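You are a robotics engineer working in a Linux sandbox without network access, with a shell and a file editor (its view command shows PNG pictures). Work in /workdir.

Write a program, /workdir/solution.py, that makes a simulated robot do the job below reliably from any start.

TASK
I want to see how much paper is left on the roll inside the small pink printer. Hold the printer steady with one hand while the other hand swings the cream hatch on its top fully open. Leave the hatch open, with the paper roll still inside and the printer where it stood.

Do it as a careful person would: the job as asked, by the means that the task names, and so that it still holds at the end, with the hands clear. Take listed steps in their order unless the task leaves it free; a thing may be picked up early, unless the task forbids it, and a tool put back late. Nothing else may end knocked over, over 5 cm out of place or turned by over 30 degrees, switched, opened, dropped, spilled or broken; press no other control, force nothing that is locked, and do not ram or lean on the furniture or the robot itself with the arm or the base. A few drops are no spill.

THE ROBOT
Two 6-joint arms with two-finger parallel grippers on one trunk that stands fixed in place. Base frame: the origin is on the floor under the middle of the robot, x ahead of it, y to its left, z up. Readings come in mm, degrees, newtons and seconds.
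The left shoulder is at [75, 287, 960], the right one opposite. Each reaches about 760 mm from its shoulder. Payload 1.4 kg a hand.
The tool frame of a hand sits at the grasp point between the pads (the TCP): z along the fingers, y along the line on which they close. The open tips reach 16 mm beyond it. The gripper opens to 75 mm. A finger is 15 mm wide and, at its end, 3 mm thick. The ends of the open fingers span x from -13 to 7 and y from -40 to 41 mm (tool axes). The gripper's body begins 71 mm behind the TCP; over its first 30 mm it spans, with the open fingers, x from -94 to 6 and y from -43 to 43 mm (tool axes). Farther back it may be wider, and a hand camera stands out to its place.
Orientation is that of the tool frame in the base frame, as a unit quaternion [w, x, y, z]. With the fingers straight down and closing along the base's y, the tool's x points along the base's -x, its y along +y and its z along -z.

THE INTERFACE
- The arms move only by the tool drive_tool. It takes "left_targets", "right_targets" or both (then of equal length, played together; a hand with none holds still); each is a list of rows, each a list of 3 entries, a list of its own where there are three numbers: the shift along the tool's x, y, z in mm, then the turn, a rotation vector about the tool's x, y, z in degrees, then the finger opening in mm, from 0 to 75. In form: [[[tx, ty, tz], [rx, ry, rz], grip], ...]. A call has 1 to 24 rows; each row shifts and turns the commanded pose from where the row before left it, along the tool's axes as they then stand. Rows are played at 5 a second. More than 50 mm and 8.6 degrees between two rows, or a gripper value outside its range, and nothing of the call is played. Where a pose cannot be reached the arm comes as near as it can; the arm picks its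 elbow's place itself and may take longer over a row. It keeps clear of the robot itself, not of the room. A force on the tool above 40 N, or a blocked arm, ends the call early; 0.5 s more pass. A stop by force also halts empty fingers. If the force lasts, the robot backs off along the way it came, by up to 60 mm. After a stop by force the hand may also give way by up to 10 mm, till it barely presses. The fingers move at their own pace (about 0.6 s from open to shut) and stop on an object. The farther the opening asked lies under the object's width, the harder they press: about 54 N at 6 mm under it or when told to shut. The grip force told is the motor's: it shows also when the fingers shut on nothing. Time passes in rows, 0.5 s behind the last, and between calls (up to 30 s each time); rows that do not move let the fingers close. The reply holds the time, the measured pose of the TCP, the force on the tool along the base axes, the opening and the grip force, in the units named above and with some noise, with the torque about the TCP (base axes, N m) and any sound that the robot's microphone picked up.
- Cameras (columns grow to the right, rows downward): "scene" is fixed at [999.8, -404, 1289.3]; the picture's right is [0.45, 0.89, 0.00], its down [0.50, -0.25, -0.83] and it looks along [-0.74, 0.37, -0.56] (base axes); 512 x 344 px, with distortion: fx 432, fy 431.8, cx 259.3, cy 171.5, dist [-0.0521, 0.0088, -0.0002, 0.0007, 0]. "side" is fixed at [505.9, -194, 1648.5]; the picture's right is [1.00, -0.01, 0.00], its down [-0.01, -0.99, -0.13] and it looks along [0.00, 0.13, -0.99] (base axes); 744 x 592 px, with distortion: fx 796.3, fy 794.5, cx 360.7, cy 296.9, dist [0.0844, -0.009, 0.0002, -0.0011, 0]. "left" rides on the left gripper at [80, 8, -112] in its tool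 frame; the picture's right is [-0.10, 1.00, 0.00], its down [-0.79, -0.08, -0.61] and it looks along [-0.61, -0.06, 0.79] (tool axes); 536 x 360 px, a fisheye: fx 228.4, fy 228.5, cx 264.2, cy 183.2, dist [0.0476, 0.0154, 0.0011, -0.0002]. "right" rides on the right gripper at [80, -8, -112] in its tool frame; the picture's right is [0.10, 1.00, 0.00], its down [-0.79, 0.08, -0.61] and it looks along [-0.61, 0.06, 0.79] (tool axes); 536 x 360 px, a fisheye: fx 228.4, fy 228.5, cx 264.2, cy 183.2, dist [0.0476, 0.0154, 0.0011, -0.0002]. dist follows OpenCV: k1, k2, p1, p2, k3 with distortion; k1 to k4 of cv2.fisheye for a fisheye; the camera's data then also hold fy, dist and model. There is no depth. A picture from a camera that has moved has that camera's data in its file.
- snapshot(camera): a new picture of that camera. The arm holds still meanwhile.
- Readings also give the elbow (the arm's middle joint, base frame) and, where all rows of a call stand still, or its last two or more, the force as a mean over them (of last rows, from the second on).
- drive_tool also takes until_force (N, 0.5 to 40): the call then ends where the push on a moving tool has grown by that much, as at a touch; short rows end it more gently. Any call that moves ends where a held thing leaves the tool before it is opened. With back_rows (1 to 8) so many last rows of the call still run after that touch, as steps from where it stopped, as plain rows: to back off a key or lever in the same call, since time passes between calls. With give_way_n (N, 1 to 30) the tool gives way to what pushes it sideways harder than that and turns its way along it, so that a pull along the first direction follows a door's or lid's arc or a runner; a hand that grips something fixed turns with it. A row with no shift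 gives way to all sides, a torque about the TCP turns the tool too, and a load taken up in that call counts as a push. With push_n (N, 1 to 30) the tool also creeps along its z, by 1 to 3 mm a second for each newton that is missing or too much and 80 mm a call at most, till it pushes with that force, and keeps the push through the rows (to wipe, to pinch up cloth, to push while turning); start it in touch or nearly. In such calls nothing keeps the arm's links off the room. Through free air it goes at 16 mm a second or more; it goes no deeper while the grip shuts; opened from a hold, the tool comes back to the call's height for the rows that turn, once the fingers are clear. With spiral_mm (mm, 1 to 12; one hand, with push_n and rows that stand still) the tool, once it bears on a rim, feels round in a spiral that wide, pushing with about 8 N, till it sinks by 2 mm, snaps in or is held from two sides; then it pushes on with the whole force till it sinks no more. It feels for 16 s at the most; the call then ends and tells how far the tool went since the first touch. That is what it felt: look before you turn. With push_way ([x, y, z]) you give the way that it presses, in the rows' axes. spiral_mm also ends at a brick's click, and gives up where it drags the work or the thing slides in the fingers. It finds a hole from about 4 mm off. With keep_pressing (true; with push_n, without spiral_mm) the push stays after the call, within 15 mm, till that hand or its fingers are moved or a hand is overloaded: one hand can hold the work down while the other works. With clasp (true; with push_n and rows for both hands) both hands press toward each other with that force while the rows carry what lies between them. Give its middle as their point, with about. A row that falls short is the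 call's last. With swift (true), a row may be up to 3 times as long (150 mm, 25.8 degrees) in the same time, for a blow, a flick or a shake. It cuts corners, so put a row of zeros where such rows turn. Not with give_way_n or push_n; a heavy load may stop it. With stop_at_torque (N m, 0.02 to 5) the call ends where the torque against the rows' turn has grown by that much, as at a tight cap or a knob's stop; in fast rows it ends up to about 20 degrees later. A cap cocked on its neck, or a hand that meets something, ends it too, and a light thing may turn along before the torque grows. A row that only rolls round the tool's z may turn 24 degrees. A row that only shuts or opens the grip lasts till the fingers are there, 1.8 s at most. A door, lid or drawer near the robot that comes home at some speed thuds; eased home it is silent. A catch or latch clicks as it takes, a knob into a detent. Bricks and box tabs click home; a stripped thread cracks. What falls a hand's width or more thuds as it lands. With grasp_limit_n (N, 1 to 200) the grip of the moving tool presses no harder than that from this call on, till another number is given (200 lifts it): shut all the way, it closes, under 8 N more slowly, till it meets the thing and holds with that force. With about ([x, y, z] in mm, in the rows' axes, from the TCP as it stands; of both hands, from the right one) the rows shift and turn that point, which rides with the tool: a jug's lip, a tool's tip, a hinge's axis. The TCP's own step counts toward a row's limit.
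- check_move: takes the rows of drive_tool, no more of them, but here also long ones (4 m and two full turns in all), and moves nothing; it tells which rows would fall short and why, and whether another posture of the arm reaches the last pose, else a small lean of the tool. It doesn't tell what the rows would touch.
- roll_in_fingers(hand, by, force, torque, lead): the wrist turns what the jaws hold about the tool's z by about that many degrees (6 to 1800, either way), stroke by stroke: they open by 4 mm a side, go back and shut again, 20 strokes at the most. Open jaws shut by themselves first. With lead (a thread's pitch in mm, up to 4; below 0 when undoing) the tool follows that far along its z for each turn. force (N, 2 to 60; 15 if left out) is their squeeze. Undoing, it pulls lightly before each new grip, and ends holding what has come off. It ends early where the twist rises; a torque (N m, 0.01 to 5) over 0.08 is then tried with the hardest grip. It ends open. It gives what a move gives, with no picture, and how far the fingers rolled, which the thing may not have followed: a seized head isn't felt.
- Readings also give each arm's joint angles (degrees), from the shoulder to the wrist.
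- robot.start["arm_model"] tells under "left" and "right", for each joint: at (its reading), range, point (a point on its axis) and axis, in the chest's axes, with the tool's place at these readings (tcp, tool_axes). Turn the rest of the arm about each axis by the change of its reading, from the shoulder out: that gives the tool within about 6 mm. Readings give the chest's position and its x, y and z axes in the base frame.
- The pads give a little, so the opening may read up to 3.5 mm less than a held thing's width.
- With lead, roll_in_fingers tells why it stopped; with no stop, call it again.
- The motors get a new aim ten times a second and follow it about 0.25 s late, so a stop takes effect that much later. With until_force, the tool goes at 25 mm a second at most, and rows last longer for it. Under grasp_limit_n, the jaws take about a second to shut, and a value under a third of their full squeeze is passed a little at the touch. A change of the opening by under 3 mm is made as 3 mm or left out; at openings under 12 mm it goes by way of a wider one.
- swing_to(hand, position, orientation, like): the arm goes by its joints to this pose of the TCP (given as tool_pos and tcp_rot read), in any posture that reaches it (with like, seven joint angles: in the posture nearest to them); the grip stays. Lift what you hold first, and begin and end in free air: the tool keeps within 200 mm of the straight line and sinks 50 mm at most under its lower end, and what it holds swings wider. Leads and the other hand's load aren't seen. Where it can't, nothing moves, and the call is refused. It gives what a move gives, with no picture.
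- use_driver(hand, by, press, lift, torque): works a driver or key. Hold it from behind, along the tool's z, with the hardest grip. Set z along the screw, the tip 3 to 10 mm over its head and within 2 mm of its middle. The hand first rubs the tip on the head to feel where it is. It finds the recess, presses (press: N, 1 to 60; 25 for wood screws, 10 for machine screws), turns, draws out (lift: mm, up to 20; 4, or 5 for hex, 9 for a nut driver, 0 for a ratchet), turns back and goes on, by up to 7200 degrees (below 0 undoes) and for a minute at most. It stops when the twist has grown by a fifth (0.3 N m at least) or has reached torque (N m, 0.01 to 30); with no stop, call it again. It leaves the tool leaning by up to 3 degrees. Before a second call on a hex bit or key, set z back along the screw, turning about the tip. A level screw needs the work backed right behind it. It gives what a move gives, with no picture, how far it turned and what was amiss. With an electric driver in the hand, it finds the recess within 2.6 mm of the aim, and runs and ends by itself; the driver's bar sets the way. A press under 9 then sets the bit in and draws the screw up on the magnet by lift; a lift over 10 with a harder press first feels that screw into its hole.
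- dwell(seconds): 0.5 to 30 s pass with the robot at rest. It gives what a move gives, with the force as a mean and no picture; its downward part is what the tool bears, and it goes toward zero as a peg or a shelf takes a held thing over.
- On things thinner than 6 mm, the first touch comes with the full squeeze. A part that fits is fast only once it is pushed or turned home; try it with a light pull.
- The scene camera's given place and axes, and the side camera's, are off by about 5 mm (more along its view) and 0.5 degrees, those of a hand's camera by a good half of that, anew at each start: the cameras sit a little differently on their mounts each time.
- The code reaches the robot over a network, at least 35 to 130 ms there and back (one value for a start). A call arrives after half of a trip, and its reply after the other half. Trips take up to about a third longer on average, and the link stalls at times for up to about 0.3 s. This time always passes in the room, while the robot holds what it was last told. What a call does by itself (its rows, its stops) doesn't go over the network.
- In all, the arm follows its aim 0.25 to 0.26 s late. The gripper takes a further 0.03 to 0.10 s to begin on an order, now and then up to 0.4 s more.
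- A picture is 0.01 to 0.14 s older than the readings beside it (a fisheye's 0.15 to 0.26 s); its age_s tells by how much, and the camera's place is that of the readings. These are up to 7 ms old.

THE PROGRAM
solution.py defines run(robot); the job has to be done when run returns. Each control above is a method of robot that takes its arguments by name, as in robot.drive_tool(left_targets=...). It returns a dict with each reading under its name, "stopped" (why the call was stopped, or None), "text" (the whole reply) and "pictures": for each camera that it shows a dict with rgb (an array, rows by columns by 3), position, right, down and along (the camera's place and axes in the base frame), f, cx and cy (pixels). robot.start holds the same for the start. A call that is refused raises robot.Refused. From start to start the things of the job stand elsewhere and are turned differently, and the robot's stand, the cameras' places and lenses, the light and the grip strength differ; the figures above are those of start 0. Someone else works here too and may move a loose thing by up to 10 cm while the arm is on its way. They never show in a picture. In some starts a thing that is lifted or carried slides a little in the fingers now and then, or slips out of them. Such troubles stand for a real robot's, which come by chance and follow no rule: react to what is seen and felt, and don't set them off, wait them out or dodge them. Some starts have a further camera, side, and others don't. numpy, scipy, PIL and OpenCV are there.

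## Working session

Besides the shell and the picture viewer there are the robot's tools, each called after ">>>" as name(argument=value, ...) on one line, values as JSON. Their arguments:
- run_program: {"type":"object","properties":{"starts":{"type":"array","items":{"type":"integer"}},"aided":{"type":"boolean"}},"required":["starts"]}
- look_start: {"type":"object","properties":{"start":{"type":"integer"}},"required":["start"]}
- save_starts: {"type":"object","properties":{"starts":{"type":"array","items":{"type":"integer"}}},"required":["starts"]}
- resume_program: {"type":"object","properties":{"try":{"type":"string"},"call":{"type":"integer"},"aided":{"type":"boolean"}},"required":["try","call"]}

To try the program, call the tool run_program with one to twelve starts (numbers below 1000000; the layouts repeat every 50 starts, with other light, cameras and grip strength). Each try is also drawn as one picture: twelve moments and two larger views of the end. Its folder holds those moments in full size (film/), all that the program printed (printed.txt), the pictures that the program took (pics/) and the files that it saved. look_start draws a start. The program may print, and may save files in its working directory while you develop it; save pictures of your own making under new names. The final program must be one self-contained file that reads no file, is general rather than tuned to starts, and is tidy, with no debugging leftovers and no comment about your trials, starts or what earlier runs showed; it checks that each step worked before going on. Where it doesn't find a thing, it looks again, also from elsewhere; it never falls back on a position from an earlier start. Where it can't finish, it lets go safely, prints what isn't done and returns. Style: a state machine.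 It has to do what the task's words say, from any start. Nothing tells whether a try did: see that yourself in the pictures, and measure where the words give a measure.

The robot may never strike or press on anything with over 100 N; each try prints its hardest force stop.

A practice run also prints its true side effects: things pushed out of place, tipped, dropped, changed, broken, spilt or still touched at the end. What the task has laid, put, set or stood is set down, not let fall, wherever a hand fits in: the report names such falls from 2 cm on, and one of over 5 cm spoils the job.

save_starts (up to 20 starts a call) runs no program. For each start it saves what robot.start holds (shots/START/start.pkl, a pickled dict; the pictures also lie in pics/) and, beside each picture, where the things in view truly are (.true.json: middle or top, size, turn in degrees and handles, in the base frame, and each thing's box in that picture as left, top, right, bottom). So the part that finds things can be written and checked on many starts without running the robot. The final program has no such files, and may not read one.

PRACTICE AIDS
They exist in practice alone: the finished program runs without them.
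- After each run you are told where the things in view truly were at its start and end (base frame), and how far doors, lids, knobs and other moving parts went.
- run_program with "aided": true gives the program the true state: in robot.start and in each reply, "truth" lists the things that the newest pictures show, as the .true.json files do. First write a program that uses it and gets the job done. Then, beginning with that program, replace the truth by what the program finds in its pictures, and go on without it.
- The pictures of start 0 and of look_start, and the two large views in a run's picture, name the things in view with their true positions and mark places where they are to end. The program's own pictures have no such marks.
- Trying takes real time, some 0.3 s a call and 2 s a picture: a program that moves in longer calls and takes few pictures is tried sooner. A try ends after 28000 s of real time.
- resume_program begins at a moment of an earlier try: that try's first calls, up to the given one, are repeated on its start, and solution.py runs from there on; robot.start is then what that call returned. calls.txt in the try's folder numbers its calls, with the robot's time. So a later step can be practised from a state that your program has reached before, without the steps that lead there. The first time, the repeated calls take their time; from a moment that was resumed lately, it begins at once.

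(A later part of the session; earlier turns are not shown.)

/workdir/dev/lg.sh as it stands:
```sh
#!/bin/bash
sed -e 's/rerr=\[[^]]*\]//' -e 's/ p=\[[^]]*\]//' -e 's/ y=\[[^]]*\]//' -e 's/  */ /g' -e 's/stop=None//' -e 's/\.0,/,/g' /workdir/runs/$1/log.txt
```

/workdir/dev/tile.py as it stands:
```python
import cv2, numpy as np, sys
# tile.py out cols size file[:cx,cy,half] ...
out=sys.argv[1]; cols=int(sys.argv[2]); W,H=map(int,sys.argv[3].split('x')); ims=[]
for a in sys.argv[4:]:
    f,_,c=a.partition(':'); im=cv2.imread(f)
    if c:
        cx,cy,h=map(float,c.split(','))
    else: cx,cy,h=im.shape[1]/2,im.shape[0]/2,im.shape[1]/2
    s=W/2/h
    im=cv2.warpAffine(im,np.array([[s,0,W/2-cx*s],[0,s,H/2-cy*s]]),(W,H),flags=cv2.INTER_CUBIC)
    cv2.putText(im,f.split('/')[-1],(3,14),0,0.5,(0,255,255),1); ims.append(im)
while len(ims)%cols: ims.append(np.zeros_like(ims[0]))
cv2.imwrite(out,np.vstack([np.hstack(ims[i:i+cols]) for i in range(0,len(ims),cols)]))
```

```bash
cd /workdir/dev; ./lg.sh $(ls ../runs | tail -1) | grep -v '^ rel' | grep -v servo | sed -e 's/shift=.*tip/tip/' | cut -c1-130
```

```text
#1 t=1.4 left err=[-0.2 0.7 0.1] F=[-4, -1.8, -2.5] open=74.9 g=0.0  lid=-0.0
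#2 t=3.8 right err=[-2.94 -2.74 1.85] F=[-4.5, 0.5, 1.0] open=0.0 g=41.6  lid=-0.0
 locate right good=0.87 tip=[ 57.97 -3.13 115.09] -0.0 [[484, 30, 778.0], -81, 0]
#4 t=5.3 right err=[-1.25 -2.75 3.38] F=[-4.3, -1.9, 1.2] open=0.0 g=42.4  lid=-0.0
 locate right good=0.83 tip=[44.58 6.56 73.36] -0.0 [[484, 30, 778.0], -81, 0]
 js [ 4.91 -3.06 12.72] [ 0.58 2.25 -0.81 -1.69 0.31 0.26] [ 0.3 0.67 -0.26 -0.81 0.27 0.38]
 js [-0.9 -0.91 0.07] [-0.07 0.12 -0.44 0.52 0.1 -0.51] [ 0.22 0.8 -0.69 -0.3 0.37 -0.13]
 js [-1.34 2.48 2.4 ] [-0.1 0.05 0.2 0.48 -0.11 -0.4 ] [ 0.12 0.85 -0.48 0.16 0.27 -0.53]
 js [ 0.26 1.19 -0.35] [ 0.02 -0.18 0.31 -0.09 -0.09 0.26] [ 0.13 0.67 -0.16 0.06 0.18 -0.28]
 js [ 0.04 1.1 -0.06] [-0. -0.16 0.37 -0.18 -0.06 0.35] [ 0.13 0.51 0.21 -0.14 0.12 0.07]
#11 t=10.1 right err=[3.19 0.34 8.76] F=[2.3, -0.2, 1.3] open=0.0 g=42.3  lid=-0.0
#12 t=11.8 right err=[15.46 9.92 29.23] F=[1.5, 0.6, 4.8] open=0.0 g=42.2  lid=-0.0
 locate right good=0.79 tip=[39. 10.06 53.81] -0.0 [[484, 30, 778.0], -81, 0]
 F [-0.28 -0.03 -4.82]
#14 t=13.9 right err=[31.96 22.58 56.71] F=[1, 1, 8.0] open=0.0 g=42.6  lid=-0.0
 locate right good=0.80 tip=[39.06 9.87 53.79] -0.0 [[484, 30, 778.0], -81, 0]
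 F [-0.06 -0.23 -9.46]
#16 t=16.0 right err=[50. 36.25 81.52] F=[0.6, -0.2, 14.2] open=0.0 g=41.6  lid=-0.0
 locate right good=0.81 tip=[39.06 9.84 53.74] -0.0 [[484, 30, 778.0], -81, 0]
 F [ -0.04 -0.07 -14.14]
#18 t=18.1 right err=[ 71.42 50.63 102.84] F=[-0.4, 0, 19.1] open=0.0 g=41.9  lid=-0.0
 locate right good=0.81 tip=[39.09 9.81 53.75] -0.0 [[484, 30, 778.0], -81, 0]
 F [ 0.01 -0.19 -18.81]
#20 t=20.9 left err=[-0.28 1.99 0.44] F=[-3.8, 3.4, 0.0] open=40.1 g=0.0  lid=-0.0
#21 t=22.3 left err=[0.39 0.34 2.64] F=[-4.7, 3.9, -0.5] open=40.1 g=0.0  lid=-0.0
 locate left good=0.90 tip=[-2.47 18.46 94.2 ] -0.0 [[484, 30, 778.0], -81, 0]
#23 t=23.6 left err=[-1.86 0.53 2.46] F=[-3.7, 2.7, 0.2] open=40.1 g=0.1  lid=-0.0
 locate left good=0.83 tip=[ 0.95 23.47 73.19] -0.0 [[484, 30, 778.0], -81, 0]
 js [ 0.95 -4.03 8.33] [-0.33 1.22 -0.21 -1.08 0.06 -0.49] [-0.09 0.52 -0.32 -0.39 -0.2 -0.63]
 js [ 1.09 -2.09 -0.39] [-0.25 -0.02 -0.01 -0.18 0.01 0.28] [-0.34 0.5 -0.33 -0.56 -0.19 -0.34]
 js [0.96 2.18 0.35] [ 0.12 -0.07 0.09 0.49 0.18 0.27] [-0.22 0.43 -0.25 -0.07 -0.01 -0.07]
 js [0.13 0.7 0.5 ] [0.07 0.01 0.07 0.08 0.13 0.29] [-0.16 0.44 -0.18 0.01 0.13 0.22]
 locate left good=0.81 tip=[ 0.48 28.03 65. ] -0.0 [[484, 30, 778.0], -81, 0]
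#29 t=27.3 left err=[ 0.69 -3.3 10.68] F=[-0.9, 0.4, 4.2] open=40.1 g=0.4  lid=-0.0
 locate left good=0.77 tip=[ 2.11 29.76 58.51] -0.0 [[484, 30, 778.0], -81, 0]
#31 t=29.0 left err=[ 0.39 -1.2 10.68] F=[-1.3, 0.1, 3.7] open=27.1 g=55.0  lid=-0.0
 locate left good=0.80 tip=[ 0.13 29.65 58.38] -0.0 [[484, 30, 778.0], -81, 0]
#34 t=30.7 left err=[-7.43 3.05 -9.47] F=[-4.9, 4.4, -2.5] open=27.1 g=55.1  lid=0.0
 T 2 [0.05 0.08 1.67] [ 0.37 30.34 58.52] 0.0 [[484, 30, 779.0], -81, 0]
#37 t=32.2 left err=[-14.67 6.26 -20.76] F=[1.8, 0, -4.2] open=27.1 g=54.8  lid=0.1
 T 4 [0.14 0.33 3.76] [ 0.5 31. 59.2] 0.1 [[484, 30, 779.0], -81, 0]
#39 t=33.6 left err=[-22.58 9.26 -32.6 ] F=[-2.5, 1.7, -5.5] open=27.1 g=55.0  lid=0.1
 T 6 [0.12 0.55 5.83] [ 0.44 31.51 59.6 ] 0.1 [[484, 30, 779.0], -81, 0]
#42 t=35.0 left err=[-29.92 12.19 -44.57] F=[-5.3, 1.8, -8.8] open=27.1 g=55.0  lid=0.1
 T 8 [0.13 0.8 7.84] [ 0.12 32.25 59.98] 0.1 [[484, 30, 779.0], -81, 0]
#44 t=36.5 left err=[-37.7 14.15 -56.97] F=[-0.4, -0.6, -8.9] open=27.1 g=55.3  lid=0.1
 T 10 [0.1 1.05 9.74] [ 0.16 32.69 60.5 ] 0.1 [[484, 30, 779.0], -81, 0]
#47 t=37.9 left err=[-45.09 16.32 -69.88] F=[-4.1, 0.8, -10.7] open=27.1 g=55.2  lid=0.2
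 T 12 [ 0.1 1.34 11.67] [ 0.1 33.23 61.22] 0.2 [[484, 30, 779.0], -81, 0]
#49 t=39.6 left err=[-52.62 18.2 -83.75] F=[-0.3, -2.3, -12.9] open=27.1 g=55.1  lid=0.3
 T 14 [-0.02 1.64 13.73] [-0.1 33.9 61.92] 0.3 [[484, 30, 779.0], -81, 0]
#52 t=41.2 left err=[-24.89 22.82 -45.58] F=[-2.1, 4.1, -6.4] open=26.9 g=54.9  lid=69.5
 T 16 [1.7 0.51 5.7 ] [ -0.23 72.7 116.64] 69.5 [[484, 31, 779.0], -81, 0]
#54 t=43.4 left err=[0. 0. 0.] F=[-0.8, 0.2, 0.3] open=0.0 g=42.2 stop=stopped in row 6 (left hand): the held thing left the tool;
 T 16 [0. 0. 0.] [ 9.22 126.25 168.86] 104.1 [[484, 31, 778.0], -81, 0]
#57 t=44.3 left err=[0.1 0. 0.1] F=[-0.3, -0.6, -0.5] open=0.0 g=41.7  lid=104.1
#58 t=46.0 left err=[ 0.4 -0.1 0.5] F=[-0.9, 0.9, -0.1] open=45.1 g=0.0  lid=104.1
#60 t=47.5 left err=[ 2.05 -0.77 4.41] F=[-2.9, 2.1, -0.7] open=45.1 g=0.1  lid=104.1
#62 t=48.9 right err=[ 32.6 11.9 118. ] F=[1.6, 1, -2.8] open=0.0 g=42.2  lid=104.1
#63 t=50.4 right err=[ 18.59 -6.97 119.57] F=[0.1, 1.2, -1.6] open=0.0 g=42.0  lid=104.1
```

```bash
cd /workdir/runs/007_start24/pics; f=($(ls *left.png)); k=($(ls *scene.png)); ls ../film; python3 /workdir/dev/tile.py /workdir/dev/t.png 3 520x400 ${f[-1]}:268,140,200 ${k[-4]}:256,240,100 ${k[-1]}:256,260,80 $(ls ../film/* | tail -3)
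```

```text
00_0s.png
01_12s.png
02_18s.png
03_29s.png
04_31s.png
05_32s.png
06_35s.png
07_37s.png
08_40s.png
09_43s.png
10_46s.png
11_50s.png
```

View /workdir/dev/t.png

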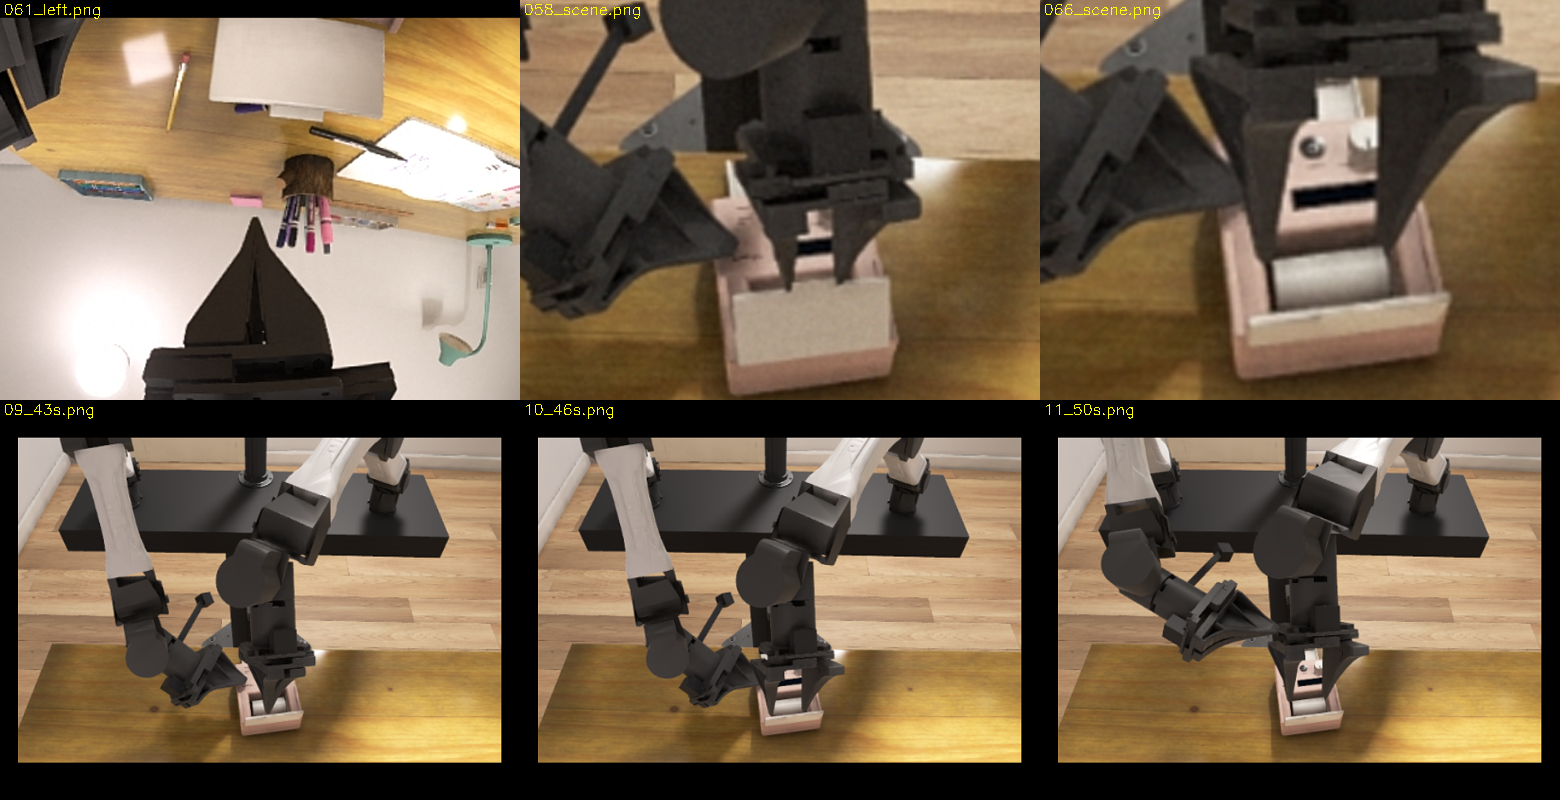

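```bash
cd /workdir; ls; ls dev runs shots; cat dev/common.py dev/lib.py dev/kin2.py
```

```text
dev
pics
runs
shots
solution.py
start0
dev:
avg.png
avg.py
common.py
e1.py
e2.py
e3.py
e4.py
e5.py
fcal.py
fcal2.py
fing.py
fit0.pkl
fit0.py
fit1.py
kin2.py
lg.sh
lib.py
lib2.py
lib3.py
m_scene.png
m_side.png
mk.sh
mont.py
quiet.py
stiff.py
stiff2.py
summ.py
t.png
t.py
tile.py
vis0.py
z_scene.png
z_side.png
zoom.py

runs:
003_start0
004_start24
004_start8
005_start24
006_start24
007_start24

shots:
0
1
10
11
12
13
14
15
16
17
18
19
2
20
21
22
23
24
25
26
27
28
29
3
30
31
32
33
34
4
5
6
7
8
9
import pickle, json, glob, os, numpy as np, cv2
def load(s):
    st=pickle.load(open(f'/workdir/shots/{s}/start.pkl','rb'))
    T={}
    for f in glob.glob(f'/workdir/shots/{s}/pics/*.true.json'):
        for t in json.load(open(f))['things']: T[t['name']]=t
    return st,T
def project(cam,P):
    P=np.asarray(P,float)-np.asarray(cam['position'])
    x=P@np.asarray(cam['right']);y=P@np.asarray(cam['down']);z=P@np.asarray(cam['along'])
    d=cam.get('dist'); fy=cam.get('fy',cam['f'])
    if cam.get('model')=='fisheye':
        r=np.hypot(x,y); th=np.arctan2(r,z); t2=th*th
        td=th*(1+t2*(d[0]+t2*(d[1]+t2*(d[2]+t2*d[3]))))
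        s=td/np.maximum(r,1e-9); u=x*s; v=y*s
    else:
        a=x/z;b=y/z;r2=a*a+b*b
        k=1+r2*(d[0]+r2*(d[1]+r2*d[4]))
        u=a*k+2*d[2]*a*b+d[3]*(r2+2*a*a); v=b*k+d[2]*(r2+2*b*b)+2*d[3]*a*b
    return np.stack([cam['f']*u+cam['cx'],fy*v+cam['cy']],-1)
def frame(T):
    p=T['thermal printer']; a=np.radians(p['yaw'])
    R=np.array([[np.cos(a),-np.sin(a),0],[np.sin(a),np.cos(a),0],[0,0,1]])
    o=np.array([p['centre'][0],p['centre'][1],p['foot_top_z'][0]])
    return o,R
def loadpic(path):
    cam=json.load(open(path.replace('.png','.json')))
    cam['rgb']=cv2.imread(path)[...,::-1].copy()
    for k in ('position','right','down','along','dist'): cam[k]=np.array(cam[k],float)
    return cam
import numpy as np, cv2, pickle, time
from scipy.spatial.transform import Rotation as Rot
np.set_printoptions(suppress=True, precision=2, linewidth=160)
def unit(v):
    v=np.asarray(v,float); return v/np.linalg.norm(v)
def rot(axis,deg):
    return Rot.from_rotvec(unit(axis)*np.radians(deg)).as_matrix()
def q2R(q): return Rot.from_quat([q[1],q[2],q[3],q[0]]).as_matrix()
def R2q(R):
    q=Rot.from_matrix(R).as_quat(); return [float(q[3]),float(q[0]),float(q[1]),float(q[2])]
def rv(R): return np.degrees(Rot.from_matrix(R).as_rotvec())
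def axes(z,x):
    z=unit(z); x=unit(np.asarray(x,float)-z*(z@np.asarray(x,float))); return np.column_stack([x,np.cross(z,x),z])
class Kin:
    def __init__(s,start,hand):
        m=start['arm_model'][hand]; idx=[0,1,3,4,5,6]
        C=np.array(start['chest axes']).T; c=np.array(start['chest position'])
        s.at=np.array(m['at'])[idx]; s.rng=np.array(m['range'])[idx]
        s.pt=np.array(m['point'])[idx]@C.T+c; s.ax=np.array(m['axis'])[idx]@C.T
        s.ax/=np.linalg.norm(s.ax,axis=1)[:,None]
        s.tcp=C@np.array(m['tcp'])+c; s.R=Rot.from_matrix(C@np.array(m['tool_axes']).T).as_matrix()
    def fk(s,q):
        R=np.eye(3);t=np.zeros(3);P=[];A=[]
        for i in range(6):
            P.append(R@s.pt[i]+t);A.append(R@s.ax[i])
            r=Rot.from_rotvec(s.ax[i]*np.radians(q[i]-s.at[i])).as_matrix()
            t=t+R@(s.pt[i]-r@s.pt[i]);R=R@r
        return R@s.tcp+t,R@s.R,np.array(P),np.array(A)
    def ik(s,p,R,q0=None):
        q=np.array(s.at if q0 is None else q0,float)
        for it in range(60):
            pp,RR,P,A=s.fk(q)
            e=np.r_[p-pp,200*Rot.from_matrix(R@RR.T).as_rotvec()]
            if np.linalg.norm(e)<0.1: break
            J=np.vstack([np.cross(A,pp-P).T,200*A.T])
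            dq=np.degrees(J.T@np.linalg.solve(J@J.T+100*np.eye(6),e))
            dq*=min(1,20/np.abs(dq).max())
            q=np.clip(q+dq,s.rng[:,0],s.rng[:,1])
        return q,np.linalg.norm(e)
def pose(r,h): return np.array(r[h+'_tool_pos']),q2R(r[h+'_tcp_rot'])
def truth(r):
    t=r.get('truth')
    if isinstance(t,dict): t=t.get('things',t)
    return {x['name']:x for x in t} if t else {}
def pframe(T):
    p=T['thermal printer']
    return np.array([p['centre'][0],p['centre'][1],p['foot_top_z'][0]]),rot([0,0,1],p['yaw'])
class Bot:
    def __init__(s,robot):
        s.robot=robot; s.r=robot.start; s.cmd={h:pose(s.r,h) for h in ('left','right')}
        s.grip={h:min(75.,max(0.,s.r[h+'_opening'])) for h in s.cmd}; s.log=[]; s.n=0
    def show(s,h,tag=''):
        r=s.r;p,R=pose(r,h);c,C=s.cmd[h]
        lid=truth(r).get('thermal printer lid',{}).get('now')
        print(f"#{s.n} {tag} t={r['clock']:.1f} {h} p={p} err={p-c} rerr={rv(R@C.T)} F={r[h+'_force']} open={r[h+'_opening']} g={r[h+'_grip_force']} stop={r['stopped']} lid={lid}")
    def rec(s,r,tag):
        s.r=r; s.n+=1; s.log.append((tag,dict(s.cmd),r))
    def save(s): pickle.dump(s.log,open('log.pkl','wb'))
    def path(s,h,poses,grip=None,step=40,astep=8,hold=0,tag='',**kw):
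        if grip is not None: s.grip[h]=grip
        rows=[];c,C=s.cmd[h]
        for p,R in poses:
            w=rv(C.T@R); n=max(1,int(np.ceil(max(np.linalg.norm(p-c)/step,np.linalg.norm(w)/astep))))
            d=(p-c)/n
            for i in range(n):
                rows.append([(C.T@d).tolist(),(w/n).tolist(),float(s.grip[h])]); C=C@Rot.from_rotvec(np.radians(w/n)).as_matrix()
            c=p
        rows+=[[[0,0,0],[0,0,0],float(s.grip[h])]]*hold
        s.cmd[h]=(np.array(c),C)
        for i in range(0,len(rows),24):
            s.rec(s.robot.drive_tool(**{h+'_targets':rows[i:i+24]},**kw),tag)
            if s.r['stopped']: break
        s.show(h,tag)
        return s.r
    def go(s,h,p,R=None,**kw): return s.path(h,[(np.array(p,float),s.cmd[h][1] if R is None else R)],**kw)
    def swing(s,h,p,R,**kw):
        s.rec(s.robot.swing_to(hand=h,position=[float(x) for x in p],orientation=R2q(R),**kw),'swing'); s.cmd[h]=(np.array(p,float),R); s.show(h,'swing')
    def snap(s,c,tag='snap'):
        r=s.robot.snapshot(camera=c); s.n+=1; s.log.append((tag,dict(s.cmd),r)); return r
def nrm(v): return v/np.maximum(np.linalg.norm(v,axis=-1,keepdims=True),1e-9)
def wrap(a): return (a+180)%360-180
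class Chain:
    """closed-form IK, vectorised"""
    def __init__(s,start,hand):
        k=Kin(start,hand); s.k=k; s.rng=k.rng; s.base=k.pt[0]
        w=k.pt[5]+k.ax[5]*((k.pt[4]-k.pt[5])@k.ax[5]); s.wrist=k.R.T@(w-k.tcp)
        s.l4=np.linalg.norm(w-k.pt[3]); s.l2=np.linalg.norm(k.pt[2]-k.pt[1]); s.l3=np.linalg.norm(k.pt[3]-k.pt[2])
        s.sr=np.linalg.norm((k.pt[1]-k.pt[0])[:2]); s.sz=k.pt[1][2]-k.pt[0][2]
        rad=unit((w-s.base)*[1,1,0]); n=np.cross([0,0,1],rad); z=k.R[:,2]; a5=unit(np.cross(z,n))
        s.sign=np.sign([k.ax[0][2],k.ax[1]@n,k.ax[2]@n,k.ax[3]@n,k.ax[4]@a5,k.ax[5]@z]); s.zero=np.zeros(6)
        s.zero=k.at-s.solve(k.tcp[None],k.R[None])[0][0]
    def solve(s,p,R):
        w=p+R@s.wrist; rad=nrm((w-s.base)*[1,1,0]); up=np.array([0,0,1.]); n=np.cross(up,rad); z=R[...,2]
        dot=lambda a,b:(a*b).sum(-1)
        d=nrm(z-n*dot(z,n)[...,None]); a5=np.cross(d,n); j4=w-s.l4*d; sh=s.base+s.sr*rad+s.sz*up
        e=j4-sh; L=np.linalg.norm(e,axis=-1); slack=s.l2+s.l3-L; Lc=np.clip(L,30,s.l2+s.l3-1e-6)
        pitch=lambda v:np.arctan2(dot(v,rad),v[...,2])
        A=np.arccos((s.l2**2+Lc**2-s.l3**2)/(2*s.l2*Lc)); B=np.pi-np.arccos((s.l2**2+s.l3**2-Lc**2)/(2*s.l2*s.l3))
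        p2=pitch(e)-A; el=sh+s.l2*(np.sin(p2)[...,None]*rad+np.cos(p2)[...,None]*up)
        g=np.stack([np.arctan2(rad[...,1],rad[...,0]),p2,B,pitch(d)-p2-B,np.arctan2(dot(z,n),dot(z,d)),np.arctan2(dot(np.cross(a5,R[...,0]),z),dot(a5,R[...,0]))],-1)
        mid=s.rng.mean(1); q=mid+wrap(np.degrees(g)*s.sign+s.zero-mid)
        return q,slack,(sh,el,j4,w,a5,n)
    def balls(s,p,R,gap):
        q,slack,(sh,el,j4,w,a5,n)=s.solve(p,R); H=hand_balls(gap)
        C=[p[...,None,:]+np.einsum('...ij,kj->...ki',R,H[:,:3])]
        arm=[(w+40*a5,36),(w+70*a5,38),(j4+15*n,42),(j4-15*n,42),((w+j4)/2+15*a5,40)]+[(j4+u*(el-j4),42) for u in (.2,.4,.6,.8,1)]
        C.append(np.stack([a for a,_ in arm],-2))
        return np.concatenate(C,-2),np.r_[H[:,3],[r for _,r in arm]]
def hand_balls(gap):
    B=[]
    for sg in (-1,1):
        for x,z,r in ((0,11,6),(-1,1,7),(-12,1,7),(-2,-13,9),(-15,-13,9),(-27,-13,9),(-4,-29,11),(-22,-29,11),(-41,-29,11),(-7,-48,15),(-32,-48,15),(-58,-48,15)):
            B.append([x,sg*(gap/2+max(1,(8-z)*.2)),z,r])
    for x in (-10,-44,-78):
        for y in (-30,0,30): B.append([x,y,-72,20])
    for z in (-100,-125,-150,-175): B.append([-44,0,z,34])
    B+=[[80,0,-115,24],[50,0,-115,14],[25,0,-115,14],[0,0,-115,14]]
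    return np.array(B,float)
def gapbetween(A,ra,B,rb):
    return (np.linalg.norm(A[...,:,None,:]-B[...,None,:,:],axis=-1)-ra[:,None]-rb[None,:]).min((-1,-2))
def aim(az,tilt,roll):
    """tool pointing toward azimuth az, tilt from the vertical; roll 0 = camera low"""
    t=np.radians(tilt); return rot([0,0,1],az)@axes([np.sin(t),0,-np.cos(t)],[-np.cos(t),0,-np.sin(t)])@rot([0,0,1],roll)
```

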